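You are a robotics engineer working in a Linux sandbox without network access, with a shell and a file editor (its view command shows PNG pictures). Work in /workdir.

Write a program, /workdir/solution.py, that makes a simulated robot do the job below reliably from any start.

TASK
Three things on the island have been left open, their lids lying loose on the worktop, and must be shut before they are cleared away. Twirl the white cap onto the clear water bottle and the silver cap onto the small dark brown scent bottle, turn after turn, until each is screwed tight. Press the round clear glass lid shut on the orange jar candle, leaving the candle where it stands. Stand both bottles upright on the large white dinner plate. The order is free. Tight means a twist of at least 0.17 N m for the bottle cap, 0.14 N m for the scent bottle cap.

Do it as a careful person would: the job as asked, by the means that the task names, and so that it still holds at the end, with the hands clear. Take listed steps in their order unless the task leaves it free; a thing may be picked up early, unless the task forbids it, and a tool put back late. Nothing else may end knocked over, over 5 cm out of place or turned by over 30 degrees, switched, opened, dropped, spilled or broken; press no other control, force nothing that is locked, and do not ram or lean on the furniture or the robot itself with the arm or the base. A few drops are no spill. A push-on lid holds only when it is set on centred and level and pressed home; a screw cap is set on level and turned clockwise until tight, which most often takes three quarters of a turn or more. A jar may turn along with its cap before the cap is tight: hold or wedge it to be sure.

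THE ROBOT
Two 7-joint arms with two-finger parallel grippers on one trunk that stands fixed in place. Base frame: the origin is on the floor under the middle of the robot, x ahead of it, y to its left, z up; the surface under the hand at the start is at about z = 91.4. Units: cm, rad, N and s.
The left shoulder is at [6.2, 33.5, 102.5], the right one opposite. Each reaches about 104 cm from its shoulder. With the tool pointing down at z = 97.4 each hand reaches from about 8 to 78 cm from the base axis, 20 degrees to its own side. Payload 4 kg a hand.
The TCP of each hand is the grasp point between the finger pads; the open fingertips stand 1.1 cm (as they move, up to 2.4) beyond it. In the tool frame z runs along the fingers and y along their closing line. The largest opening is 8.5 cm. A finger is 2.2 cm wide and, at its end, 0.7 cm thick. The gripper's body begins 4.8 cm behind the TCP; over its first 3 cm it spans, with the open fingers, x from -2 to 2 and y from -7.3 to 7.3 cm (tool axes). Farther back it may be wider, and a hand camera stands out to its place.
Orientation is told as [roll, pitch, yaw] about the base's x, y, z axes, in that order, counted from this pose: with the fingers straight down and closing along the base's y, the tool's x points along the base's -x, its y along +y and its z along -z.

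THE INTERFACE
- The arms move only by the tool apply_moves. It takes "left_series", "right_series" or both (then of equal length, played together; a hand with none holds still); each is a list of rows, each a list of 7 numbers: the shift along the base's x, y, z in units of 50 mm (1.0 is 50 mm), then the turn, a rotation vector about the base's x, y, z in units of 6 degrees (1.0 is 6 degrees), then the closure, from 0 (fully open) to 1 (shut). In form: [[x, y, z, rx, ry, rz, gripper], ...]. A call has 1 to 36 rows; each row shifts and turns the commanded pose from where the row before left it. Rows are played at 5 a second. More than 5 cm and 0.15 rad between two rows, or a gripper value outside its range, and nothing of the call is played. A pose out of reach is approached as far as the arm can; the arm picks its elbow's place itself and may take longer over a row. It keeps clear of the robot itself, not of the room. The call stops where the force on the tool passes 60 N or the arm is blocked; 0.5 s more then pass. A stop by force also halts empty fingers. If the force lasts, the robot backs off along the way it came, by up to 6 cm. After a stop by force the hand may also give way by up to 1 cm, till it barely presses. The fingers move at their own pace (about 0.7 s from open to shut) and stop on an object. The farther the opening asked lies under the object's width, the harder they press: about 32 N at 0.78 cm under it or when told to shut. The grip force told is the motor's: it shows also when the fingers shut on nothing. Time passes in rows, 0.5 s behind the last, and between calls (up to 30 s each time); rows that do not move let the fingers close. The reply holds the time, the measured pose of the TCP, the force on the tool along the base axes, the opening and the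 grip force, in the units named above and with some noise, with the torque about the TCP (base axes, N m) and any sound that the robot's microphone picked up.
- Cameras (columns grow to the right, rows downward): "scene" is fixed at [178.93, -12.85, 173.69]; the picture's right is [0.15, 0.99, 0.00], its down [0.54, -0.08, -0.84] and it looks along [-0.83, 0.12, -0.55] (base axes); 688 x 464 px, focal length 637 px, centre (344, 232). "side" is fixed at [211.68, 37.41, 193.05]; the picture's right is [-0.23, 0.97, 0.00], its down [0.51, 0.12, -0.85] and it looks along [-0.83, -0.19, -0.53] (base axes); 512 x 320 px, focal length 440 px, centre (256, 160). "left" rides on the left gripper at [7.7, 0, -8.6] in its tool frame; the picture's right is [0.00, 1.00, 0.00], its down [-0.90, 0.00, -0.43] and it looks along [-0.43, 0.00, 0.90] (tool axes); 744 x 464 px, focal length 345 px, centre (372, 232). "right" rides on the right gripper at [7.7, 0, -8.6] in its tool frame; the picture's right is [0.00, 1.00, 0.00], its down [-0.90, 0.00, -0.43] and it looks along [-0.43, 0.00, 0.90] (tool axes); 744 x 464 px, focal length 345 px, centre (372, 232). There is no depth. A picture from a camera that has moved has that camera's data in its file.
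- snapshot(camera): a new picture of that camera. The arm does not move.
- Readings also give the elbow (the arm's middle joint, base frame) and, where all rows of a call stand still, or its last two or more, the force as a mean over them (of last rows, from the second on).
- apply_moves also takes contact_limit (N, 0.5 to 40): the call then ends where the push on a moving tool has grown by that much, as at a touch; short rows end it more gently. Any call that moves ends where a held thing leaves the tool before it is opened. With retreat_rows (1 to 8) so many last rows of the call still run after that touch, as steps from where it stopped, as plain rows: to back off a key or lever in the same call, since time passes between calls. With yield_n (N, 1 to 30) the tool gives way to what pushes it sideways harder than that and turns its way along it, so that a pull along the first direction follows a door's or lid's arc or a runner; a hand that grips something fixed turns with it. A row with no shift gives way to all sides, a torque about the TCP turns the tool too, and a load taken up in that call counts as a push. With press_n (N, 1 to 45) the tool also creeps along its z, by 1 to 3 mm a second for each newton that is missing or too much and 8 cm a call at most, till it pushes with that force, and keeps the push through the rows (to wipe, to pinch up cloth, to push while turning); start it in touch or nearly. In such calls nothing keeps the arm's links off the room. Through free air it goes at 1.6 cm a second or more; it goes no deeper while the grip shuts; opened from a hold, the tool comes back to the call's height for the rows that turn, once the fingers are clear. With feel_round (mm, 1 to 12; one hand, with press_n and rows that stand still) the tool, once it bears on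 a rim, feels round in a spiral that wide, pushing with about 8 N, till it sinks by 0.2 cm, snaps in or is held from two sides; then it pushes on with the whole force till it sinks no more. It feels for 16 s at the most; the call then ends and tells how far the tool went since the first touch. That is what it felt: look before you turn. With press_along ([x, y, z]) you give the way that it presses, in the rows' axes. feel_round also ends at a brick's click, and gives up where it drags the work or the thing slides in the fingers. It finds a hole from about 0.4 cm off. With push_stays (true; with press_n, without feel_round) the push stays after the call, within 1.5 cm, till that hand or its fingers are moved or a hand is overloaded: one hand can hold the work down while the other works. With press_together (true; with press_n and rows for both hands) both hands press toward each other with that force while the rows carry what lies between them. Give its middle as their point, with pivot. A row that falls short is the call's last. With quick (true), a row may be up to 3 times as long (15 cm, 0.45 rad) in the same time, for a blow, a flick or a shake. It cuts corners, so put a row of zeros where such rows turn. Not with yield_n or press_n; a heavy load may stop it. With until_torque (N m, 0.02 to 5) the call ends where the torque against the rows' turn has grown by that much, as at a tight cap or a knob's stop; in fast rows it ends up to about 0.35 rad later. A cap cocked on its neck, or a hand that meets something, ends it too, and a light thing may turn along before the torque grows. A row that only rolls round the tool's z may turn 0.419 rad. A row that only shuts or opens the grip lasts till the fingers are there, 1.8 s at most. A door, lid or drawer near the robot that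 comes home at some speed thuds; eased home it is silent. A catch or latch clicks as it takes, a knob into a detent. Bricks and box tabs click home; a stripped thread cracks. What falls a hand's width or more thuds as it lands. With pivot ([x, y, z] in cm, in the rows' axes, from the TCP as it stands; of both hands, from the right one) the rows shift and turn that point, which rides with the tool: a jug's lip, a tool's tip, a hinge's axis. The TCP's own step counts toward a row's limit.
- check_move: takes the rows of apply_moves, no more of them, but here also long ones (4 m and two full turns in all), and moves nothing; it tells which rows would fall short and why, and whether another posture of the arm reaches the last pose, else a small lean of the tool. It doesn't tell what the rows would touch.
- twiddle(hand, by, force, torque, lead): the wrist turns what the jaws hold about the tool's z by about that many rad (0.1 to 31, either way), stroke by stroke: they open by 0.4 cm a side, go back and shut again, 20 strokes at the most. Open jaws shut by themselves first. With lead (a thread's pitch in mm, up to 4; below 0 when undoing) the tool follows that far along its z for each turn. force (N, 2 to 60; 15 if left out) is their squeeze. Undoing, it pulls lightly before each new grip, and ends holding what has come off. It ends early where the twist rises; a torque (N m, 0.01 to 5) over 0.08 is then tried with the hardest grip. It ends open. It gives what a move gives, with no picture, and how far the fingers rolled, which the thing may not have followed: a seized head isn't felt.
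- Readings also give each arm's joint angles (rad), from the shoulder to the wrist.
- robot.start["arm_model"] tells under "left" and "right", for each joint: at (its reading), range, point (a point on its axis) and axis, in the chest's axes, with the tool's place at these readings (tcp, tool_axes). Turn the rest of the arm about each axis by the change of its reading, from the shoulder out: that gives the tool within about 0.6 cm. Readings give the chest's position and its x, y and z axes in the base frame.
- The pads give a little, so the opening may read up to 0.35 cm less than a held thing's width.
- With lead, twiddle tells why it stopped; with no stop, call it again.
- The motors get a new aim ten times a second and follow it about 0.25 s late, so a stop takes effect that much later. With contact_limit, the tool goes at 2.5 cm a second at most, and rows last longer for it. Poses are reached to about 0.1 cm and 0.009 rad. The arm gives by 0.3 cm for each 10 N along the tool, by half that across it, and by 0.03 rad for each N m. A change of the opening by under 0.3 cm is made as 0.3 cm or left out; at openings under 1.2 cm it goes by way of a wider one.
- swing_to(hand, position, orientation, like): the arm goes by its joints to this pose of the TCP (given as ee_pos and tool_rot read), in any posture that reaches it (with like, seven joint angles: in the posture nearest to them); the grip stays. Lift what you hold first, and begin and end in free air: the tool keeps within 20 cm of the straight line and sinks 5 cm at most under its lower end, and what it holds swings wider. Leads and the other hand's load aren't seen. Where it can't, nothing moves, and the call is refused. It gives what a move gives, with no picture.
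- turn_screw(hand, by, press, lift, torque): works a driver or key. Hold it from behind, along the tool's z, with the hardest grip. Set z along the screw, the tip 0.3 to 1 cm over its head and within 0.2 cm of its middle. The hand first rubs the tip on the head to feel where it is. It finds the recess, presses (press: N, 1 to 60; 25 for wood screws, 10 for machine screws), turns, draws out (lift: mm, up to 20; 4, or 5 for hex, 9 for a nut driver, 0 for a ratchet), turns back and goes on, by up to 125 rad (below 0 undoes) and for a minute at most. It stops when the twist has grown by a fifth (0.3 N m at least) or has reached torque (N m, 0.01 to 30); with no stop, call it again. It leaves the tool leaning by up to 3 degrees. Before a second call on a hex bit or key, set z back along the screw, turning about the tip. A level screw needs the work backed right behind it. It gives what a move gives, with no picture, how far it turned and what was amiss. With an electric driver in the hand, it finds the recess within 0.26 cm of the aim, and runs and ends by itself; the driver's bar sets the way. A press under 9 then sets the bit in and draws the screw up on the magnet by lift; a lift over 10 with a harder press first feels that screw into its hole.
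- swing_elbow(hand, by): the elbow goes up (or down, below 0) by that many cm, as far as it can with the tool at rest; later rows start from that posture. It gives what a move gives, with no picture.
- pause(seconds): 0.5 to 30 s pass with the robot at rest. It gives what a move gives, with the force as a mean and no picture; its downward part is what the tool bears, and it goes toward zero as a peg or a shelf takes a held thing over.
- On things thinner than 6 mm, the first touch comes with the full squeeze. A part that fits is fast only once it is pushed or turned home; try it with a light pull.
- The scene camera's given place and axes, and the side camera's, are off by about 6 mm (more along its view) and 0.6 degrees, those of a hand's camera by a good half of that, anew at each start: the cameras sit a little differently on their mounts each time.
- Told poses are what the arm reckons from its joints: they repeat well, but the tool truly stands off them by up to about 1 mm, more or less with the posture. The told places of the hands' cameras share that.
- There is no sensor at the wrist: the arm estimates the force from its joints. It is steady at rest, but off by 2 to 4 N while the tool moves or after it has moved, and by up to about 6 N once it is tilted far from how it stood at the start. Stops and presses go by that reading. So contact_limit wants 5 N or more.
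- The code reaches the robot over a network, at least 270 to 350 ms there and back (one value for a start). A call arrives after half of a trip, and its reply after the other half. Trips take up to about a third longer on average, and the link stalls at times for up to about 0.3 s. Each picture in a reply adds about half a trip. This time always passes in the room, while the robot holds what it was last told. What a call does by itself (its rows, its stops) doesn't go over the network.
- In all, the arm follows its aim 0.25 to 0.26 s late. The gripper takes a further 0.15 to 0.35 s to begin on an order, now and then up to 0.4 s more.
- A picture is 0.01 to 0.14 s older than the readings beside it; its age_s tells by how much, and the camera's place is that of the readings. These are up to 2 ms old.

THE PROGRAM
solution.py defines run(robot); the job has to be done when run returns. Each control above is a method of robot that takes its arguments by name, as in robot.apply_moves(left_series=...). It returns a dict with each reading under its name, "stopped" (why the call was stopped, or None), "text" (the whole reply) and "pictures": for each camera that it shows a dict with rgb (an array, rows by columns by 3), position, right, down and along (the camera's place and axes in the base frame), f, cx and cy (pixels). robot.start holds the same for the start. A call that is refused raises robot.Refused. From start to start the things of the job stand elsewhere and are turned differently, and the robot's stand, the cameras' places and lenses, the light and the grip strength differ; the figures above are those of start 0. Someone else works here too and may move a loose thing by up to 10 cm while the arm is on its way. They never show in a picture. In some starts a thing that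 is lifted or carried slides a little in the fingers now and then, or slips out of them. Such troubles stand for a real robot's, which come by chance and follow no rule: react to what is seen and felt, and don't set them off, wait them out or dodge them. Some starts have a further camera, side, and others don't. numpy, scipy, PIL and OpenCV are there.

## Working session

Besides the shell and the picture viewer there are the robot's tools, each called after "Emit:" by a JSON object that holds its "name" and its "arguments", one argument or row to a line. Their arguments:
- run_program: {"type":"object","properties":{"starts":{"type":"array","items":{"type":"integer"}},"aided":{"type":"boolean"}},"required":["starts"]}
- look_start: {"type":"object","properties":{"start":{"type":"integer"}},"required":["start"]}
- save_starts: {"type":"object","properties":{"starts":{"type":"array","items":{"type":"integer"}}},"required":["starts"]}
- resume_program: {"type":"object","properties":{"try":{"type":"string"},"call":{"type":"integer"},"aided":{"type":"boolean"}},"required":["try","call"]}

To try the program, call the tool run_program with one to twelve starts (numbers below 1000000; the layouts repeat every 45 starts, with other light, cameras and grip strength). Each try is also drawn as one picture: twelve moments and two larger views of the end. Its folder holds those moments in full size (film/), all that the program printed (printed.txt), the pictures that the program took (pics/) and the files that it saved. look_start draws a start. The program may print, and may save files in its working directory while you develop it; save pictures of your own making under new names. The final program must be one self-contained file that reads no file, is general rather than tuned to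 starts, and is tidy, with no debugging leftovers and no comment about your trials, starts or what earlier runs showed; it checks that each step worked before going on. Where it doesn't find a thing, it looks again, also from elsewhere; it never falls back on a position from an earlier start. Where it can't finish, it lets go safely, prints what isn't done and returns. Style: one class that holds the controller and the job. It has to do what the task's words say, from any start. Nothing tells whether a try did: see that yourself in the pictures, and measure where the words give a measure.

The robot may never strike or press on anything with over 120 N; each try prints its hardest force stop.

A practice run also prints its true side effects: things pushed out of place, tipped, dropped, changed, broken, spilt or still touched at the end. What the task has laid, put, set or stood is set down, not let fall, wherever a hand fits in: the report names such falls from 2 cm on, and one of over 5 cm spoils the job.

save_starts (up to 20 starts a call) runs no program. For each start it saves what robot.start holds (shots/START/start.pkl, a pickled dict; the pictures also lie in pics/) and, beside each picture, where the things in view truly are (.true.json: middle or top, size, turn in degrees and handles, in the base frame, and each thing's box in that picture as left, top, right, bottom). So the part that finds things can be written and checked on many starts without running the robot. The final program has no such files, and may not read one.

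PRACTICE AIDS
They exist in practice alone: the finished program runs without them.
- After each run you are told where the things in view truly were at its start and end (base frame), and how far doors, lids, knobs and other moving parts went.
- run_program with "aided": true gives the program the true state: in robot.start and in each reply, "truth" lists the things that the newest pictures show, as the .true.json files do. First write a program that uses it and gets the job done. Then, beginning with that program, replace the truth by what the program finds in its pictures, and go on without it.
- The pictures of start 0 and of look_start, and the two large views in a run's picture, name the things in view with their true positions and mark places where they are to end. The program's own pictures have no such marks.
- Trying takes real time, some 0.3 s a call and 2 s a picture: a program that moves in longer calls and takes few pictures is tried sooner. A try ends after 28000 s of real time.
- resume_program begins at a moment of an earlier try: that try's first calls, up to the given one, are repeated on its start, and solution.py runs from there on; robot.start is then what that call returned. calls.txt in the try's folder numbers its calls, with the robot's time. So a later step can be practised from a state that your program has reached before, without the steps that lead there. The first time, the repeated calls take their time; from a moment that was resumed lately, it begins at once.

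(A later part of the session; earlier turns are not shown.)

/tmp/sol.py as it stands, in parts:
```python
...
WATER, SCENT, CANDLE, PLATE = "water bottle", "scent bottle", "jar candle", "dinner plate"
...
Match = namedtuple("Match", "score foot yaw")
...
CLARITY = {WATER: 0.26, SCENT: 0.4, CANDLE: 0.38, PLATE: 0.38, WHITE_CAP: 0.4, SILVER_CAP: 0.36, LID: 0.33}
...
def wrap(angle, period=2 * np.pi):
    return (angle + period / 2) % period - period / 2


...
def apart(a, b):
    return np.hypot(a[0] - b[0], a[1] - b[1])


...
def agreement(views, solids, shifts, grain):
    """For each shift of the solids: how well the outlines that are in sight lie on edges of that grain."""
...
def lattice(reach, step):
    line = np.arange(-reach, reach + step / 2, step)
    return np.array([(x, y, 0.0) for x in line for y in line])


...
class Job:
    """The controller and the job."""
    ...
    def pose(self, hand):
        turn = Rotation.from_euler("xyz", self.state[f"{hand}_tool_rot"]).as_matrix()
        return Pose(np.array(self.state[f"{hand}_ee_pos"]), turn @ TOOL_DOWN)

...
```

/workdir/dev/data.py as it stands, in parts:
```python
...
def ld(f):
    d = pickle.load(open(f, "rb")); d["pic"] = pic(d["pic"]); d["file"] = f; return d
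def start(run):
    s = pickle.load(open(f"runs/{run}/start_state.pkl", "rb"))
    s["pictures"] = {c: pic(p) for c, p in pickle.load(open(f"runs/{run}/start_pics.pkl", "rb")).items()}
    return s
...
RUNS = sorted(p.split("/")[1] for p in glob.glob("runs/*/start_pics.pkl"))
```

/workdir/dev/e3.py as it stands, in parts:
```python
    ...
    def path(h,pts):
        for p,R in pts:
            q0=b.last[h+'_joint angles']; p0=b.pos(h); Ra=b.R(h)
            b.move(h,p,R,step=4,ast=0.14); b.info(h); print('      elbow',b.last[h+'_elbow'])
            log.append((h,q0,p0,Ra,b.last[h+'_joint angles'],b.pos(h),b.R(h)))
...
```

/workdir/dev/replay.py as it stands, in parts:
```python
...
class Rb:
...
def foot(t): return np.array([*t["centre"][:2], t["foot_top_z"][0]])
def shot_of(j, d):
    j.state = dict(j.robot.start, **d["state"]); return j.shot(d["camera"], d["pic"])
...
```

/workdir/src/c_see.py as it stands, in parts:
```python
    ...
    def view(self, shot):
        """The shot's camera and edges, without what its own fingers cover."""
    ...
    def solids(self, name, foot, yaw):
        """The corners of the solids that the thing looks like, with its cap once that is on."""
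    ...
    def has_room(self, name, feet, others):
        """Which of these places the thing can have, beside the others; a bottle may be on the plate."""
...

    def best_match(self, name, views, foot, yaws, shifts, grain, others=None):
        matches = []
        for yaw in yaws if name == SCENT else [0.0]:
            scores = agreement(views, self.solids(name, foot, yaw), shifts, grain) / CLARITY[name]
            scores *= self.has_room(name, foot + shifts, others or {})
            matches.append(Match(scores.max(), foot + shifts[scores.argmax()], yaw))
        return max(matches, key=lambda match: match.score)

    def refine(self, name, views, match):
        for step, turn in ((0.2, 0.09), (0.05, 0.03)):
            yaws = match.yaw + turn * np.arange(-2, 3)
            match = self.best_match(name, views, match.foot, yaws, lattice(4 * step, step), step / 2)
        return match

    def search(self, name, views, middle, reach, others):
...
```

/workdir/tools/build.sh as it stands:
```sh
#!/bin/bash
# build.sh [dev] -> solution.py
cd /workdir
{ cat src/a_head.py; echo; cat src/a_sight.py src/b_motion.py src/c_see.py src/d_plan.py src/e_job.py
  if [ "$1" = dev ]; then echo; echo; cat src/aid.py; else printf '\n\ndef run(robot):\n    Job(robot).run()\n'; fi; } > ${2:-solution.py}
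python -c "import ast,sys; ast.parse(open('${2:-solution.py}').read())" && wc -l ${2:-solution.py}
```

```bash
cd /workdir; python - <<'EOF'
p='src/c_see.py'; s=open(p).read()
s=s.replace('''    def best_match(self, name, views, foot, yaws, shifts, grain, others=None):
        matches = []
        for yaw in yaws if name == SCENT else [0.0]:
            scores = agreement(views, self.solids(name, foot, yaw), shifts, grain) / CLARITY[name]
            scores *= self.has_room(name, foot + shifts, others or {})
            matches.append(Match(scores.max(), foot + shifts[scores.argmax()], yaw))
        return max(matches, key=lambda match: match.score)

    def refine(self, name, views, match):
        for step, turn in ((0.2, 0.09), (0.05, 0.03)):
            yaws = match.yaw + turn * np.arange(-2, 3)
            match = self.best_match(name, views, match.foot, yaws, lattice(4 * step, step), step / 2)
        return match
''','''    def best_match(self, name, views, foot, yaws, shifts, grain, others=None, known=False):
        """The best of these shifts and yaws; what the views leave open about a known thing stays as it was."""
        matches = []
        for yaw in yaws if name == SCENT else [self.yaw]:
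            scores = agreement(views, self.solids(name, foot, yaw), shifts, grain) / CLARITY[name]
            scores *= self.has_room(name, foot + shifts, others or {})
            if known:
                change = np.hypot(np.linalg.norm(foot + shifts - self.place[name], axis=1), KY * (yaw - self.yaw))
                scores -= KP * np.tanh(change / KS) ** 2
            matches.append(Match(scores.max(), foot + shifts[scores.argmax()], yaw))
        return max(matches, key=lambda match: match.score)

    def refine(self, name, views, match, known=False):
        for step, turn in ((0.2, 0.09), (0.05, 0.03)):
            yaws = match.yaw + turn * np.arange(-2, 3)
            match = self.best_match(name, views, match.foot, yaws, lattice(4 * step, step), step / 2, known=known)
        return match
''')
open(p,'w').write(s)
EOF
tools/build.sh "" /tmp/sol.py; cat > dev/prior.py <<'EOF'
import sys, re; sys.path.insert(0, "dev")
from replay import *
import sol
cases = []
for run in [r for r in RUNS if r >= "014"]:
    names = re.findall(r"saw (\w+ \w+)", open(f"runs/{run}/printed.txt").read())
    files = [f for f in sorted(glob.glob(f"runs/{run}/s_*.pkl")) if f.endswith(("confirm.pkl", "set_cap_on.pkl"))]
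    assert len(names) == len(files)
    j = Job(Rb(start(run)))
    for n, f in zip(names, files):
        d = ld(f)
        if n in d["truth"]:
            j.mount = d["mount"]; v = j.view(shot_of(j, d)); cases.append((n, d, v, j.pose(d["camera"]).R[2, 2], j))
for kp, ks, ky in ((0, 1, 0), (.1, .8, 4), (.2, .8, 4), (.3, .8, 4), (.3, .5, 4), (.4, .8, 6)):
    sol.KP, sol.KS, sol.KY = kp, ks, ky
    E = {}
    for n, d, v, rz, j in cases:
        j.place, j.yaw, j.shut = d["place"], d["yaw"], d["shut"]
        m = j.refine(n, [v], j.best_match(n, [v], j.place[n], [j.yaw], lattice(0.8, 0.4), 0.2, known=True), True)
        key = ("neck " if d["tag"] == "set_cap_on" else "side " if rz > -.4 else "top ") + n[:6]
        E.setdefault(key, []).append((apart(m.foot, foot(d["truth"][n])), apart(j.place[n], foot(d["truth"][n])), m.score))
        if n == SCENT: E.setdefault("yaw " + key, []).append([abs(np.degrees(wrap(y - np.radians(d["truth"][n]["yaw"]), np.pi))) for y in (m.yaw, j.yaw)] + [0])
    print(kp, ks, ky)
    for k, e in sorted(E.items()):
        e = np.array(e); print("   %-16s n=%2d rms %.2f max %.2f | prior rms %.2f max %.2f | min score %.2f" % (k, len(e), np.sqrt((e[:, 0] ** 2).mean()), e[:, 0].max(), np.sqrt((e[:, 1] ** 2).mean()), e[:, 1].max(), e[:, 2].min()))
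EOF
OMP_NUM_THREADS=1 python dev/prior.py
```

```text
1263 /tmp/sol.py
0 1 0
   neck scent       n= 6 rms 0.14 max 0.20 | prior rms 0.23 max 0.38 | min score 0.90
   neck water       n=11 rms 0.20 max 0.39 | prior rms 0.45 max 0.70 | min score 0.70
   side jar ca      n= 5 rms 0.41 max 0.72 | prior rms 0.17 max 0.25 | min score 0.75
   side scent       n=18 rms 0.25 max 0.74 | prior rms 0.17 max 0.39 | min score 0.94
   side water       n=15 rms 0.54 max 1.16 | prior rms 0.37 max 0.76 | min score 0.59
   top glass        n=15 rms 0.18 max 0.36 | prior rms 0.28 max 0.72 | min score 0.95
   top jar ca       n= 5 rms 0.17 max 0.25 | prior rms 0.17 max 0.25 | min score 1.28
   top scent        n= 8 rms 0.14 max 0.24 | prior rms 0.12 max 0.22 | min score 1.09
   top silver       n= 6 rms 0.12 max 0.22 | prior rms 0.21 max 0.27 | min score 1.12
   top white        n= 6 rms 0.14 max 0.22 | prior rms 0.17 max 0.25 | min score 1.01
   yaw neck scent   n= 6 rms 2.45 max 4.16 | prior rms 3.60 max 6.34 | min score 0.00
   yaw side scent   n=18 rms 3.68 max 8.63 | prior rms 2.99 max 6.34 | min score 0.00
   yaw top scent    n= 8 rms 2.07 max 3.97 | prior rms 1.04 max 1.91 | min score 0.00
0.1 0.8 4
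   neck scent       n= 6 rms 0.14 max 0.20 | prior rms 0.23 max 0.38 | min score 0.89
   neck water       n=11 rms 0.18 max 0.39 | prior rms 0.45 max 0.70 | min score 0.68
   side jar ca      n= 5 rms 0.39 max 0.72 | prior rms 0.17 max 0.25 | min score 0.74
   side scent       n=18 rms 0.18 max 0.31 | prior rms 0.17 max 0.39 | min score 0.90
   side water       n=15 rms 0.51 max 1.16 | prior rms 0.37 max 0.76 | min score 0.59
   top glass        n=15 rms 0.18 max 0.36 | prior rms 0.28 max 0.72 | min score 0.95
   top jar ca       n= 5 rms 0.17 max 0.25 | prior rms 0.17 max 0.25 | min score 1.28
   top scent        n= 8 rms 0.13 max 0.20 | prior rms 0.12 max 0.22 | min score 1.08
   top silver       n= 6 rms 0.12 max 0.22 | prior rms 0.21 max 0.27 | min score 1.11
   top white        n= 6 rms 0.14 max 0.22 | prior rms 0.17 max 0.25 | min score 1.01
   yaw neck scent   n= 6 rms 2.49 max 4.16 | prior rms 3.60 max 6.34 | min score 0.00
   yaw side scent   n=18 rms 3.08 max 5.35 | prior rms 2.99 max 6.34 | min score 0.00
   yaw top scent    n= 8 rms 1.72 max 2.72 | prior rms 1.04 max 1.91 | min score 0.00
0.2 0.8 4
   neck scent       n= 6 rms 0.13 max 0.16 | prior rms 0.23 max 0.38 | min score 0.88
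   neck water       n=11 rms 0.24 max 0.55 | prior rms 0.45 max 0.70 | min score 0.66
   side jar ca      n= 5 rms 0.39 max 0.72 | prior rms 0.17 max 0.25 | min score 0.70
   side scent       n=18 rms 0.18 max 0.31 | prior rms 0.17 max 0.39 | min score 0.88
   side water       n=15 rms 0.45 max 1.16 | prior rms 0.37 max 0.76 | min score 0.58
   top glass        n=15 rms 0.18 max 0.36 | prior rms 0.28 max 0.72 | min score 0.95
   top jar ca       n= 5 rms 0.17 max 0.25 | prior rms 0.17 max 0.25 | min score 1.28
   top scent        n= 8 rms 0.15 max 0.25 | prior rms 0.12 max 0.22 | min score 1.08
   top silver       n= 6 rms 0.12 max 0.22 | prior rms 0.21 max 0.27 | min score 1.10
   top white        n= 6 rms 0.14 max 0.22 | prior rms 0.17 max 0.25 | min score 1.01
   yaw neck scent   n= 6 rms 2.27 max 4.16 | prior rms 3.60 max 6.34 | min score 0.00
   yaw side scent   n=18 rms 3.11 max 6.34 | prior rms 2.99 max 6.34 | min score 0.00
   yaw top scent    n= 8 rms 1.71 max 2.72 | prior rms 1.04 max 1.91 | min score 0.00
0.3 0.8 4
   neck scent       n= 6 rms 0.13 max 0.16 | prior rms 0.23 max 0.38 | min score 0.87
   neck water       n=11 rms 0.23 max 0.55 | prior rms 0.45 max 0.70 | min score 0.65
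   side jar ca      n= 5 rms 0.22 max 0.45 | prior rms 0.17 max 0.25 | min score 0.73
   side scent       n=18 rms 0.17 max 0.31 | prior rms 0.17 max 0.39 | min score 0.87
   side water       n=15 rms 0.40 max 1.06 | prior rms 0.37 max 0.76 | min score 0.55
   top glass        n=15 rms 0.17 max 0.36 | prior rms 0.28 max 0.72 | min score 0.94
   top jar ca       n= 5 rms 0.17 max 0.25 | prior rms 0.17 max 0.25 | min score 1.28
   top scent        n= 8 rms 0.14 max 0.25 | prior rms 0.12 max 0.22 | min score 1.12
   top silver       n= 6 rms 0.12 max 0.22 | prior rms 0.21 max 0.27 | min score 1.09
   top white        n= 6 rms 0.14 max 0.22 | prior rms 0.17 max 0.25 | min score 1.01
   yaw neck scent   n= 6 rms 1.81 max 2.44 | prior rms 3.60 max 6.34 | min score 0.00
   yaw side scent   n=18 rms 2.93 max 6.34 | prior rms 2.99 max 6.34 | min score 0.00
   yaw top scent    n= 8 rms 1.57 max 2.72 | prior rms 1.04 max 1.91 | min score 0.00
0.3 0.5 4
   neck scent       n= 6 rms 0.13 max 0.19 | prior rms 0.23 max 0.38 | min score 0.84
   neck water       n=11 rms 0.39 max 0.73 | prior rms 0.45 max 0.70 | min score 0.60
   side jar ca      n= 5 rms 0.22 max 0.45 | prior rms 0.17 max 0.25 | min score 0.72
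   side scent       n=18 rms 0.17 max 0.27 | prior rms 0.17 max 0.39 | min score 0.83
   side water       n=15 rms 0.32 max 0.57 | prior rms 0.37 max 0.76 | min score 0.49
   top glass        n=15 rms 0.17 max 0.36 | prior rms 0.28 max 0.72 | min score 0.86
   top jar ca       n= 5 rms 0.17 max 0.25 | prior rms 0.17 max 0.25 | min score 1.27
   top scent        n= 8 rms 0.16 max 0.25 | prior rms 0.12 max 0.22 | min score 1.10
   top silver       n= 6 rms 0.12 max 0.22 | prior rms 0.21 max 0.27 | min score 1.05
   top white        n= 6 rms 0.14 max 0.22 | prior rms 0.17 max 0.25 | min score 1.01
   yaw neck scent   n= 6 rms 2.39 max 4.62 | prior rms 3.60 max 6.34 | min score 0.00
   yaw side scent   n=18 rms 2.86 max 6.34 | prior rms 2.99 max 6.34 | min score 0.00
   yaw top scent    n= 8 rms 1.39 max 1.88 | prior rms 1.04 max 1.91 | min score 0.00
0.4 0.8 6
   neck scent       n= 6 rms 0.13 max 0.19 | prior rms 0.23 max 0.38 | min score 0.87
   neck water       n=11 rms 0.33 max 0.63 | prior rms 0.45 max 0.70 | min score 0.65
   side jar ca      n= 5 rms 0.22 max 0.45 | prior rms 0.17 max 0.25 | min score 0.73
   side scent       n=18 rms 0.17 max 0.27 | prior rms 0.17 max 0.39 | min score 0.86
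   side water       n=15 rms 0.39 max 0.97 | prior rms 0.37 max 0.76 | min score 0.53
   top glass        n=15 rms 0.17 max 0.36 | prior rms 0.28 max 0.72 | min score 0.88
   top jar ca       n= 5 rms 0.17 max 0.25 | prior rms 0.17 max 0.25 | min score 1.27
   top scent        n= 8 rms 0.15 max 0.25 | prior rms 0.12 max 0.22 | min score 1.10
   top silver       n= 6 rms 0.12 max 0.22 | prior rms 0.21 max 0.27 | min score 1.08
   top white        n= 6 rms 0.14 max 0.22 | prior rms 0.17 max 0.25 | min score 1.01
   yaw neck scent   n= 6 rms 2.71 max 4.62 | prior rms 3.60 max 6.34 | min score 0.00
   yaw side scent   n=18 rms 2.87 max 6.34 | prior rms 2.99 max 6.34 | min score 0.00
   yaw top scent    n= 8 rms 1.30 max 1.88 | prior rms 1.04 max 1.91 | min score 0.00
```

```bash
cd /workdir; ls; wc -l src/*; cat tools/build.sh
```

```text
dev
old
pics
runs
shots
solution.py
src
start0
tools
view
  135 src/a_head.py
  102 src/a_sight.py
   78 src/aid.py
  263 src/b_motion.py
  186 src/c_see.py
  254 src/d_plan.py
  318 src/e_job.py
 1336 total
#!/bin/bash
# build.sh [dev] -> solution.py
cd /workdir
{ cat src/a_head.py; echo; cat src/a_sight.py src/b_motion.py src/c_see.py src/d_plan.py src/e_job.py
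  if [ "$1" = dev ]; then echo; echo; cat src/aid.py; else printf '\n\ndef run(robot):\n    Job(robot).run()\n'; fi; } > ${2:-solution.py}
python -c "import ast,sys; ast.parse(open('${2:-solution.py}').read())" && wc -l ${2:-solution.py}
```

```bash
cd /workdir; cat src/a_head.py src/a_sight.py
```

```text
"""Shut the two bottles and the jar candle, and stand the bottles on the plate.

One hand holds a bottle from the side, where it stands, while the other twirls its cap on from
above. The glass lid is wider than the jaws, so it is scooped up and pinched by its rim. Things are
found by fitting their known outlines to the pictures. Units: cm, rad, N.
"""
import itertools
from collections import namedtuple
from contextlib import contextmanager, suppress

import cv2
import numpy as np
from scipy.optimize import least_squares
from scipy.spatial import Delaunay
from scipy.spatial.transform import Rotation

LEFT, RIGHT = "left", "right"
OTHER = {LEFT: RIGHT, RIGHT: LEFT}
UP = np.array([0.0, 0.0, 1.0])
TOOL_DOWN = np.diag([-1.0, 1.0, -1.0])
WORKTOP = 91.4
FLIGHT_Z = WORKTOP + 33.0
FULL_OPENING = 8.53
SIDEWAYS, DOWNWARD = np.radians(11), np.pi / 2

WATER, SCENT, CANDLE, PLATE = "water bottle", "scent bottle", "jar candle", "dinner plate"
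WHITE_CAP, SILVER_CAP, LID = "white cap", "silver cap", "glass lid"

Pose = namedtuple("Pose", "p R")
# way: legs from flying height to the gripping pose; angles: the arm's joints at their end.
Grip = namedtuple("Grip", "hand way angles heading width")
# offset: from the TCP to the middle of the thing's underside, in the tool's frame.
Load = namedtuple("Load", "name width offset")
Shot = namedtuple("Shot", "camera picture tool opening")
View = namedtuple("View", "place axes focal centre edges")
Match = namedtuple("Match", "score foot yaw")
Size = namedtuple("Size", "radius height")
SIZE = {
    WATER: Size(3.3, 18.3), SCENT: Size(3.7, 12.4), CANDLE: Size(5.05, 11.3), PLATE: Size(13.4, 2.5),
    WHITE_CAP: Size(1.58, 1.2), SILVER_CAP: Size(1.35, 1.6), LID: Size(5.05, 2.15),
}

# What the things look like: convex solids, each given by rings of (height, radius).
SOLIDS = {
    WATER: [[(0.1, 2.6), (1.2, 3.25), (12.6, 3.25), (13.6, 3.05), (15.0, 2.55), (16.0, 2.0), (16.8, 1.3)],
            [(8.9, 3.25)], [(12.5, 3.25)], [(18.3, 1.3)]],
    SCENT: [[(0.0, 3.25), (0.7, 3.55), (8.8, 3.55), (9.9, 2.95), (10.7, 1.9)], [(10.7, 0.98), (12.6, 0.95)]],
    CANDLE: [[(0.0, 4.6), (0.6, 5.05), (9.0, 4.95), (11.3, 4.5)], [(2.95, 4.65)], [(11.3, 4.47)]],
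    PLATE: [[(2.55, 13.45)], [(0.7, 7.65)]],
    WHITE_CAP: [[(0.0, 1.58), (1.2, 1.58)], [(1.24, 1.54)]],
    SILVER_CAP: [[(0.0, 1.35), (1.55, 1.35)], [(1.63, 1.3)]],
    LID: [[(1.3, 5.03), (2.05, 5.04)], [(1.9, 2.94)]],
}
SCENT_ASPECT, SCENT_SQUARENESS = 0.62, 3.3
# The agreement with a picture's edges that the outline of a thing in plain sight has.
CLARITY = {WATER: 0.26, SCENT: 0.4, CANDLE: 0.38, PLATE: 0.38, WHITE_CAP: 0.4, SILVER_CAP: 0.36, LID: 0.33}
# Where a hand looks from, at first and when something is missing: x, y to its own side, z, heading, pitch.
LOOKOUTS = ([(42, 18, 134, -14, 62), (68, 12, 131, -14, 45)],
            [(34, 8, 128, -40, 72), (52, 30, 129, 10, 55), (62, -8, 129, -35, 48), (82, 18, 127, -10, 32)])

# side, top: the TCP's height and the bottle's width in a grip from there; seat: how far the cap
# sinks over the neck before it is turned; tight: the twist that the cap needs, in N m.
Bottle = namedtuple("Bottle", "cap side top seat tight")
BOTTLES = {
    WATER: Bottle(WHITE_CAP, (6.7, 5.75), (19.0, 2.9), 0.65, 0.17),
    SCENT: Bottle(SILVER_CAP, (5.5, 4.45), (8.7, 4.45), 1.05, 0.14),
}
SCENT_LENGTH = 7.1
THREAD_LEAD_MM, TWIST_MARGIN, LEAST_TWIRL = 3.0, 0.15, 2.5
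PLATE_FLOOR, SLOT_RADIUS = 0.6, 3.95
LIFTS = (2.5, 6.7, 10.5, 17.0, 24.0)
SLIDE_ALLOWANCE = 3.3
SCOOP_OPENING, RIM_THICKNESS = 3.2, 1.05
PLUG_RADIUS, PLUG_HEIGHT = 3.9, 1.1


class Setback(Exception):
    """A step did not work out; the job looks again and takes the step anew."""


def level(heading):
    return np.array([np.cos(heading), np.sin(heading), 0.0])


def frame(heading, pitch, roll=0.0):
    """Tool axes with the fingers along heading, pitch below level; at roll 0 the camera is on top."""
    z = level(heading) * np.cos(pitch) - UP * np.sin(pitch)
    x = level(heading) * np.sin(pitch) + UP * np.cos(pitch)
    return np.column_stack([x, level(heading - np.pi / 2), z]) @ spin(UP * roll)


def spin(vector):
    return cv2.Rodrigues(np.asarray(vector, float))[0]


def turn_between(a, b):
    return Rotation.from_matrix(b @ a.T).as_rotvec()


def wrap(angle, period=2 * np.pi):
    return (angle + period / 2) % period - period / 2


def fan(most, step):
    """Angles to either side, up to so many degrees, the smallest first."""
    return np.radians(sorted(range(-most, most + 1, step), key=abs))


def heading_of(vector):
    return np.arctan2(vector[1], vector[0])


def apart(a, b):
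    return np.hypot(a[0] - b[0], a[1] - b[1])


def shifted(pose, by):
    return Pose(pose.p + by, pose.R)


def legs(poses, step, turn_step):
    """The poses along straight legs through the given ones, without the first."""
    way = []
    for a, b in zip(poses, poses[1:]):
        shift, turn = b.p - a.p, turn_between(a.R, b.R)
        count = int(max(np.linalg.norm(shift) / step, np.linalg.norm(turn) / turn_step)) + 1
        way += [Pose(a.p + shift * t, spin(turn * t) @ a.R) for t in np.arange(1, count + 1) / count]
    return way


def fingertip(opening):
    """How far the fingertips stand beyond the TCP; the fingers swing on 5.75 cm links."""
    return np.sqrt(5.75 ** 2 - (opening / 2 - 0.57) ** 2) - 3.3


def view_of(picture, mount):
    """A picture's camera, set right by the shift and turn of its mount."""
    axes = np.array([picture["right"], picture["down"], picture["along"]])
    centre = np.array([picture["cx"], picture["cy"]]) - 0.5
    return View(picture["position"] + mount[:3] @ axes, spin(mount[3:]) @ axes, picture["f"], centre, None)


def project(view, points):
    local = (points - view.place) @ view.axes.T
    return view.centre + view.focal * local[..., :2] / np.maximum(local[..., 2:], 0.5)


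def on_worktop(view, pixels):
    rays = np.column_stack([(pixels - view.centre) / view.focal, np.ones(len(pixels))]) @ view.axes
    return view.place + rays * (WORKTOP - view.place[2]) / rays[:, 2:]


def sample(image, pixels):
    return cv2.remap(image, pixels.astype(np.float32), None, cv2.INTER_LINEAR)


def edge_maps(rgb, clear):
    """For a picture and its halvings: each edge as a vector at twice its angle, and what is in clear sight."""
    maps, image = [], np.log(cv2.GaussianBlur(rgb.astype(np.float32), None, 0.7) + 12)
    for _ in range(4):
        gx, gy = cv2.Scharr(image, -1, 1, 0), cv2.Scharr(image, -1, 0, 1)
        xx, yy, xy = (gx * gx).sum(axis=2), (gy * gy).sum(axis=2), (gx * gy).sum(axis=2)
        size = np.sqrt(xx + yy) + 1e-6
        weight = clear / (size * (size + 3 * np.median(size)))
        maps.append(np.dstack([(xx - yy) * weight, 2 * xy * weight, clear]))
        image, clear = cv2.pyrDown(image), clear[::2, ::2]
    return maps


def outline(view, solids, count=40):
    """Points along the outlines of convex solids in this view, and the edge vectors to be expected there."""
    points, angles = [], []
    for solid in solids:
        pixels = project(view, solid)
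        hull = cv2.convexHull(pixels.astype(np.float32), returnPoints=False).ravel()
        hull = np.r_[hull, hull[0]]
        sides = np.diff(pixels[hull], axis=0)
        length = np.r_[0, np.cumsum(np.hypot(*sides.T) + 1e-6)]
        at = np.interp((np.arange(count) + 0.5) / count * length[-1], length, np.arange(len(hull)))
        side, share = at.astype(int), at[:, None] % 1
        points.append(solid[hull[side]] * (1 - share) + solid[hull[side + 1]] * share)
        angles.append(2 * np.arctan2(sides[side, 0], -sides[side, 1]))
    angles = np.concatenate(angles)
    return np.vstack(points), np.column_stack([np.cos(angles), np.sin(angles)])


def agreement(views, solids, shifts, grain):
    """For each shift of the solids: how well the outlines that are in sight lie on edges of that grain."""
    fit = seen = 0.0
    for view in views:
        points, expected = outline(view, solids)
        pixels_per_cm = view.focal / np.linalg.norm(points.mean(axis=0) - view.place)
        halvings = int(np.clip(np.log2(grain * pixels_per_cm) + 0.5, 0, 3))
        edges = sample(view.edges[halvings], project(view, points + shifts[:, None]) / 2 ** halvings)
        fit = fit + np.einsum("spk,pk->s", edges[..., :2], expected) / len(points)
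        seen = seen + edges[..., 2].mean(axis=1)
    return fit / (seen + 0.3 + 0.1 * len(views))


def lattice(reach, step):
    line = np.arange(-reach, reach + step / 2, step)
    return np.array([(x, y, 0.0) for x in line for y in line])


def speckle_pairs(first, second):
    """Pixels at which two pictures show the same patches of the speckled worktop."""
    step, size, reach = 0.1, 50, 24
    grid = np.moveaxis(np.mgrid[15:105:step, -45:45:step, WORKTOP:WORKTOP + 1], 0, -1)[:, :, 0]
    views = [view_of(picture, np.zeros(6)) for picture in (first, second)]
    grains, plain = [], True
    for picture, view in zip((first, second), views):
        flat = sample(np.log(picture["rgb"].mean(axis=2, dtype=np.float32) + 10), project(view, grid))
        grain = cv2.GaussianBlur(flat, None, 1.0) - cv2.GaussianBlur(flat, None, 3.0)
        plain = plain & (cv2.blur(np.abs(grain), (11, 11)) < 0.03) & (flat > np.log(35))
        grains.append(np.clip(grain, -0.05, 0.05))
    pairs = []
    for row, column in itertools.product(range(reach, len(grid) - size - reach, size), repeat=2):
        patch = np.s_[row:row + size, column:column + size]
        if plain[patch].mean() > 0.95:
            wider = grains[1][row - reach:row + size + reach, column - reach:column + size + reach]
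            likeness = cv2.matchTemplate(wider, grains[0][patch], cv2.TM_CCOEFF_NORMED)
            likeness = cv2.resize(likeness, None, fx=5, fy=5, interpolation=cv2.INTER_CUBIC)
            if likeness.max() > 0.35:
                peak = (np.array(np.unravel_index(likeness.argmax(), likeness.shape)) - 2) / 5 - reach
                middle = grid[row + size // 2, column + size // 2]
                pairs.append((project(views[0], middle), project(views[1], middle + step * np.r_[peak, 0])))
    return np.reshape(pairs, (-1, 2, 2)).transpose(1, 0, 2)


def fit_mount(misfit, shift, turn):
    """The shift and turn of a camera's mount, of about these sizes, that leave the least misfit."""
    sizes, found = np.repeat([shift, turn], 3), np.zeros(6)
    for loss in ("soft_l1", "cauchy"):
        found = least_squares(lambda trial: np.r_[trial, misfit(trial * sizes)], found, loss=loss).x
    return found * sizes
```

```bash
cd /workdir; cat src/b_motion.py
```

```text
class Job:
    """The controller and the job."""

    def __init__(self, robot):
        self.robot = robot
        self.state = robot.start
        self.arms = {hand: self.read_arm(hand) for hand in OTHER}
        self.closure = {LEFT: 0.0, RIGHT: 0.0}
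        self.held = {LEFT: None, RIGHT: None}
        self.place, self.yaw, self.area = {}, 0.0, None
        self.mount, self.shut = {}, set()
        self.snapped = self.wary = False

    # ---------------------------------------------------------------- model of the arms

    def read_arm(self, hand):
        model = self.robot.start["arm_model"][hand]
        chest, axes = np.array(self.state["chest position"]), np.array(self.state["chest axes"])
        points = np.array(model["point"]) @ axes + chest
        tool = Pose(np.array(model["tcp"]) @ axes + chest, (np.array(model["tool_axes"]) @ axes).T)
        return {
            "at": np.array(model["at"]), "range": np.array(model["range"]), "points": points,
            "axes": np.array(model["axis"]) @ axes, "tool": tool,
            "shoulder": np.array([*points[0, :2], points[1, 2]]),
            "lengths": np.linalg.norm(np.diff([*points[1::2], tool.p], axis=0), axis=1),
        }

    def forward(self, hand, angles):
        """The tool's pose, and each joint's place and axis, at these joint angles."""
        arm = self.arms[hand]
        R, offset, points, axes = np.eye(3), np.zeros(3), [], []
        for point, axis, change in zip(arm["points"], arm["axes"], angles - arm["at"]):
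            points.append(R @ point + offset)
            axes.append(R @ axis)
            R = R @ spin(axis * change)
            offset = points[-1] - R @ point
        return Pose(R @ arm["tool"].p + offset, R @ arm["tool"].R), np.array(points), np.array(axes)

    def within_range(self, hand, angles):
        low, high = self.arms[hand]["range"].T
        spare = np.array([0.1, 0.1, 0.1, 0.05, 0.15, 0.06, 0.15]) + 0.07 * self.wary
        return bool(np.all((angles > low + spare) & (angles < high - spare)) and angles[3] > 0.4 + 0.1 * self.wary)

    def posture(self, hand, pose):
        """Joint angles that give this pose with the elbow up, or None."""
        arm = self.arms[hand]
        upper, fore, tool = arm["lengths"]
        wrist = pose.p - tool * pose.R[:, 2] - arm["shoulder"]
        span = np.linalg.norm(wrist)
        if not upper - fore < span < upper + fore:
            return None
        bend = np.arccos((span ** 2 - upper ** 2 - fore ** 2) / (2 * upper * fore))
        lean = np.arccos(wrist[2] / span) - np.arcsin(fore * np.sin(bend) / span)
        forearm = frame(heading_of(wrist), lean + bend - np.pi / 2)
        a, b, c = Rotation.from_matrix(forearm.T @ pose.R @ spin([1e-6, 0, 0])).as_euler("ZYZ")
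        if abs(a) + abs(c) > abs(wrap(a + np.pi)) + abs(wrap(c + np.pi)):
            a, b, c = wrap(a + np.pi), -b, wrap(c + np.pi)
        side = -np.sign(arm["axes"][0][2])
        angles = np.array([-side * heading_of(wrist), lean, 0.0, bend, side * a, -b, side * c])
        return angles if self.within_range(hand, angles) else None

    def follow(self, hand, angles, goal):
        """The joint angles that the arm takes on a short step to goal: it moves its joints least."""
        for _ in range(8):
            pose, points, axes = self.forward(hand, angles)
            error = np.r_[(goal.p - pose.p) / 50, cv2.Rodrigues(goal.R @ pose.R.T)[0].ravel()]
            if np.linalg.norm(error) < 4e-3:
                return (angles, points) if self.within_range(hand, angles) else (None, None)
            jacobian = np.vstack([np.cross(axes, pose.p - points).T / 50, axes.T])
            angles = angles + jacobian.T @ np.linalg.solve(jacobian @ jacobian.T + 1e-4 * np.eye(6), error)
        return None, None

    @staticmethod
    def hand_balls(opening):
        """Balls (x, y, z, radius in the tool's frame) that fill the gripper, its camera and the wrist."""
        half, tip = opening / 2, fingertip(opening)
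        side = [(0, half, tip - 1.0, 1.1), (0, half + 0.6, tip - 3.0, 1.2), (0, half + 1.7, tip - 5.2, 1.5),
                (0, 4.3 + 0.25 * half, -7.3, 1.8), (6.0, 2.5, -16.5, 2.8)]
        middle = [(7.2, 0, -9.6, 2.6), (0, 0, -9.5, 3.8), (-3.2, 0, -11.2, 2.6), (0, 0, -13.5, 4.2),
                  (0, 0, -18, 4.7), (0, 0, -22, 4.7), (0, 0, -26, 5.2), (0, 0, -31.5, 7.4)]
        return np.array(side + [(x, -y, z, r) for x, y, z, r in side] + middle, float)

    @staticmethod
    def arm_balls(points):
        shoulder, elbow, wrist = points[1::2]
        along = np.linspace(0, 1, 6)[:-1, None]
        centres = np.vstack([shoulder + along * (elbow - shoulder), elbow + along * (wrist - elbow)])
        return np.column_stack([centres, np.full(len(centres), 5.2)])

    @staticmethod
    def carried(balls, poses):
        places, turns = map(np.array, zip(*poses))
        centres = (balls[:, :3] @ turns.transpose(0, 2, 1) + places[:, None]).reshape(-1, 3)
        return np.column_stack([centres, np.tile(balls[:, 3], len(poses))])

    def columns(self, without):
        """Upright cylinders (x, y, radius, top) round the things that stand about, and the trunk."""
        columns = [(*self.state["chest position"][:2], 8.0, np.inf)]
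        for name, foot in self.place.items():
            if name not in without:
                top = foot[2] + SIZE[name].height + (name in self.shut) * (1.2 if name == CANDLE else 0.4)
                columns.append((*foot[:2], SIZE[name].radius, top))
        return np.array(columns)

    def gap(self, balls, without):
        """The least distance from any of the balls to a thing."""
        x, y, radius, top = self.columns(without).T[:, :, None]
        beside = np.hypot(balls[:, 0] - x, balls[:, 1] - y) - radius - 0.5 * self.wary
        return (np.hypot(np.maximum(beside, 0), np.maximum(balls[:, 2] - top, 0)) - balls[:, 3]).min()

    def body(self, hand, angles, opening):
        """Balls round the whole arm at these joint angles; the first ten are its upper arm and forearm."""
        pose, points, _ = self.forward(hand, angles)
        return np.vstack([self.arm_balls(points), self.carried(self.hand_balls(opening), [pose])])

    def trace(self, hand, poses, opening, without=(), room=1.0, angles=None, load=(), beside=None):
        """The joint angles at the end of straight legs through the poses; None if the way is not clear.

        The arm begins at angles, or with its elbow up. load: balls round what the hand holds.
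        beside: balls round the other arm, where that is not parked.
        """
        angles = self.posture(hand, poses[0]) if angles is None else angles
        if angles is None:
            return None
        way = legs(poses, 2.0, 0.12)
        swept = self.carried(np.vstack([self.hand_balls(opening), *load]), way)
        if self.gap(swept, without) < room:
            return None
        links = []
        for pose in way[::-2][::-1]:
            angles, points = self.follow(hand, angles, pose)
            if angles is None or points[3, 2] < WORKTOP + 20:
                return None
            links.append(self.arm_balls(points))
        links = np.vstack(links)
        if self.gap(links, without) < room + 1.5:
            return None
        if beside is not None:
            balls = np.vstack([swept, links])
            if (np.linalg.norm(balls[:, None, :3] - beside[:, :3], axis=2) - beside[:, 3] - balls[:, 3:]).min() < 2.5:
                return None
        return angles

    # ---------------------------------------------------------------- moving

    def call(self, control, **arguments):
        try:
            self.state = getattr(self.robot, control)(**arguments)
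        except self.robot.Refused as refusal:
            raise Setback(f"{control} was refused: {refusal}") from refusal
        self.snapped |= "snap" in self.state["text"].partition("heard")[2]
        return self.state

    def pose(self, hand):
        turn = Rotation.from_euler("xyz", self.state[f"{hand}_tool_rot"]).as_matrix()
        return Pose(np.array(self.state[f"{hand}_ee_pos"]), turn @ TOOL_DOWN)

    def angles(self, hand):
        return np.array(self.state[f"{hand}_joint angles"])

    def opening(self, hand):
        return float(np.clip(self.state[f"{hand}_opening"], 0.0, FULL_OPENING))

    def bearing(self, hand, point):
        return heading_of(point - self.arms[hand]["shoulder"])

    def nearest_first(self, name):
        return sorted(OTHER, key=lambda hand: apart(self.arms[hand]["shoulder"], self.place[name]))

    def play(self, hand, poses, pace, **options):
        """Move along straight legs at pace cm a row; tell why the move stopped, if it did."""
        way = [self.pose(hand)] + legs([self.pose(hand), *poses], pace, np.clip(0.05 * pace, 0.03, 0.14))
        rows = [[*((b.p - a.p) / 5).tolist(), *(np.degrees(turn_between(a.R, b.R)) / 6).tolist(), self.closure[hand]]
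                for a, b in zip(way, way[1:])]
        for first in range(0, len(rows), 36):
            stopped = self.call("apply_moves", **{f"{hand}_series": rows[first:first + 36]}, **options)["stopped"]
            if stopped:
                return stopped
        return None

    def go(self, hand, *poses, pace=4.0):
        stopped = self.play(hand, poses, pace)
        if not stopped and 0.8 < np.linalg.norm(self.pose(hand).p - poses[-1].p) < 4.0:
            stopped = self.play(hand, poses[-1:], 1.0)
        if stopped or np.linalg.norm(self.pose(hand).p - poses[-1].p) > 1.2:
            raise Setback(f"the {hand} hand did not arrive: {stopped or 'it fell short'}")

    def settle(self, hand, pose, within):
        """Take up what the joints have left over of a move to this pose."""
        for _ in range(3):
            if np.linalg.norm(self.pose(hand).p - pose.p) > within:
                self.go(hand, pose, pace=1.0)

    def lower(self, hand, by, pace=0.2):
        """Go down by so much at most; tell whether something was touched."""
        stopped = self.play(hand, [shifted(self.pose(hand), -by * UP)], pace, contact_limit=6.0)
        if stopped and "force" not in stopped:
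            raise Setback(f"the {hand} hand was stopped on its way down: {stopped}")
        return bool(stopped)

    def stand_still(self, hand, rows, **options):
        return self.call("apply_moves", **{f"{hand}_series": [[0.0] * 6 + [self.closure[hand]]] * rows}, **options)

    def set_jaws(self, hand, opening):
        closure = float(np.clip(1 - opening / FULL_OPENING, 0.0, 1.0))
        if abs(closure - self.closure[hand]) > 0.01 or abs(opening - self.opening(hand)) > 0.3:
            self.closure[hand] = closure
            self.stand_still(hand, 1)

    def aloft(self, hand, pose):
        """The pose at flying height over this one; it leans or draws in where the reach asks for that."""
        bearing = self.bearing(hand, pose.p)
        leans = np.radians(range(0, 50, 10)) if pose.R[2, 2] < -0.7 else [0.0]
        for inward, lean in itertools.product(range(0, 40, 4), leans):
            above = Pose(np.array([*pose.p[:2], max(pose.p[2], FLIGHT_Z)]) - inward * level(bearing),
                         spin(level(bearing - np.pi / 2) * lean) @ pose.R)
            angles = self.posture(hand, above)
            if angles is not None and angles[3] > 0.55:
                return above
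        return shifted(pose, max(FLIGHT_Z - pose.p[2], 0) * UP)

    def rise(self, hand):
        now = self.pose(hand)
        if now.p[2] < FLIGHT_Z - 4:
            self.play(hand, [self.aloft(hand, now)], 4.5)
        if self.pose(hand).p[2] < FLIGHT_Z - 8:
            raise Setback(f"the {hand} hand does not come up")

    def fly(self, hand, goal):
        """Go over all things to a pose at flying height, and arrive with the elbow up."""
        self.rise(hand)
        angles = self.posture(hand, goal)
        if angles is None:
            raise Setback(f"the {hand} hand cannot reach {goal.p.round()}")
        straight = self.trace(hand, [self.pose(hand), goal], FULL_OPENING, room=3.0, angles=self.angles(hand))
        if straight is not None and np.abs(straight - angles).max() < 0.45:
            self.play(hand, [goal], 4.8)
        if np.abs(self.angles(hand) - angles).max() > 0.6 or np.linalg.norm(self.pose(hand).p - goal.p) > 1.0:
            try:
                self.swing(hand, goal, angles)
            except Setback:
                for stop in np.linspace(self.angles(hand), angles, 4)[1:-1]:
                    pose = self.forward(hand, stop)[0]
                    self.swing(hand, shifted(pose, max(FLIGHT_Z - pose.p[2], 0) * UP), stop)
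                self.swing(hand, goal, angles)
        if np.linalg.norm(turn_between(self.pose(hand).R, goal.R)) > 0.05:
            self.go(hand, goal)

    def swing(self, hand, goal, angles):
        orientation = Rotation.from_matrix(goal.R @ TOOL_DOWN @ spin([1e-6, 1e-6, 0])).as_euler("xyz")
        reply = self.call("swing_to", hand=hand, position=goal.p.tolist(), orientation=orientation.tolist(),
                          like=angles.tolist())
        if reply["stopped"]:
            raise Setback(f"the {hand} arm was stopped: {reply['stopped']}")

    def park(self, hand):
        """Take the arm out of the other one's way, beside its own shoulder."""
        shoulder = self.arms[hand]["shoulder"]
        heading = np.sign(shoulder[1]) * np.radians(50)
        spot = np.array([*shoulder[:2], FLIGHT_Z + 4]) + 36 * level(heading)
        if np.linalg.norm(self.pose(hand).p - spot) > 2:
            self.fly(hand, Pose(spot, frame(heading, np.radians(75))))
```

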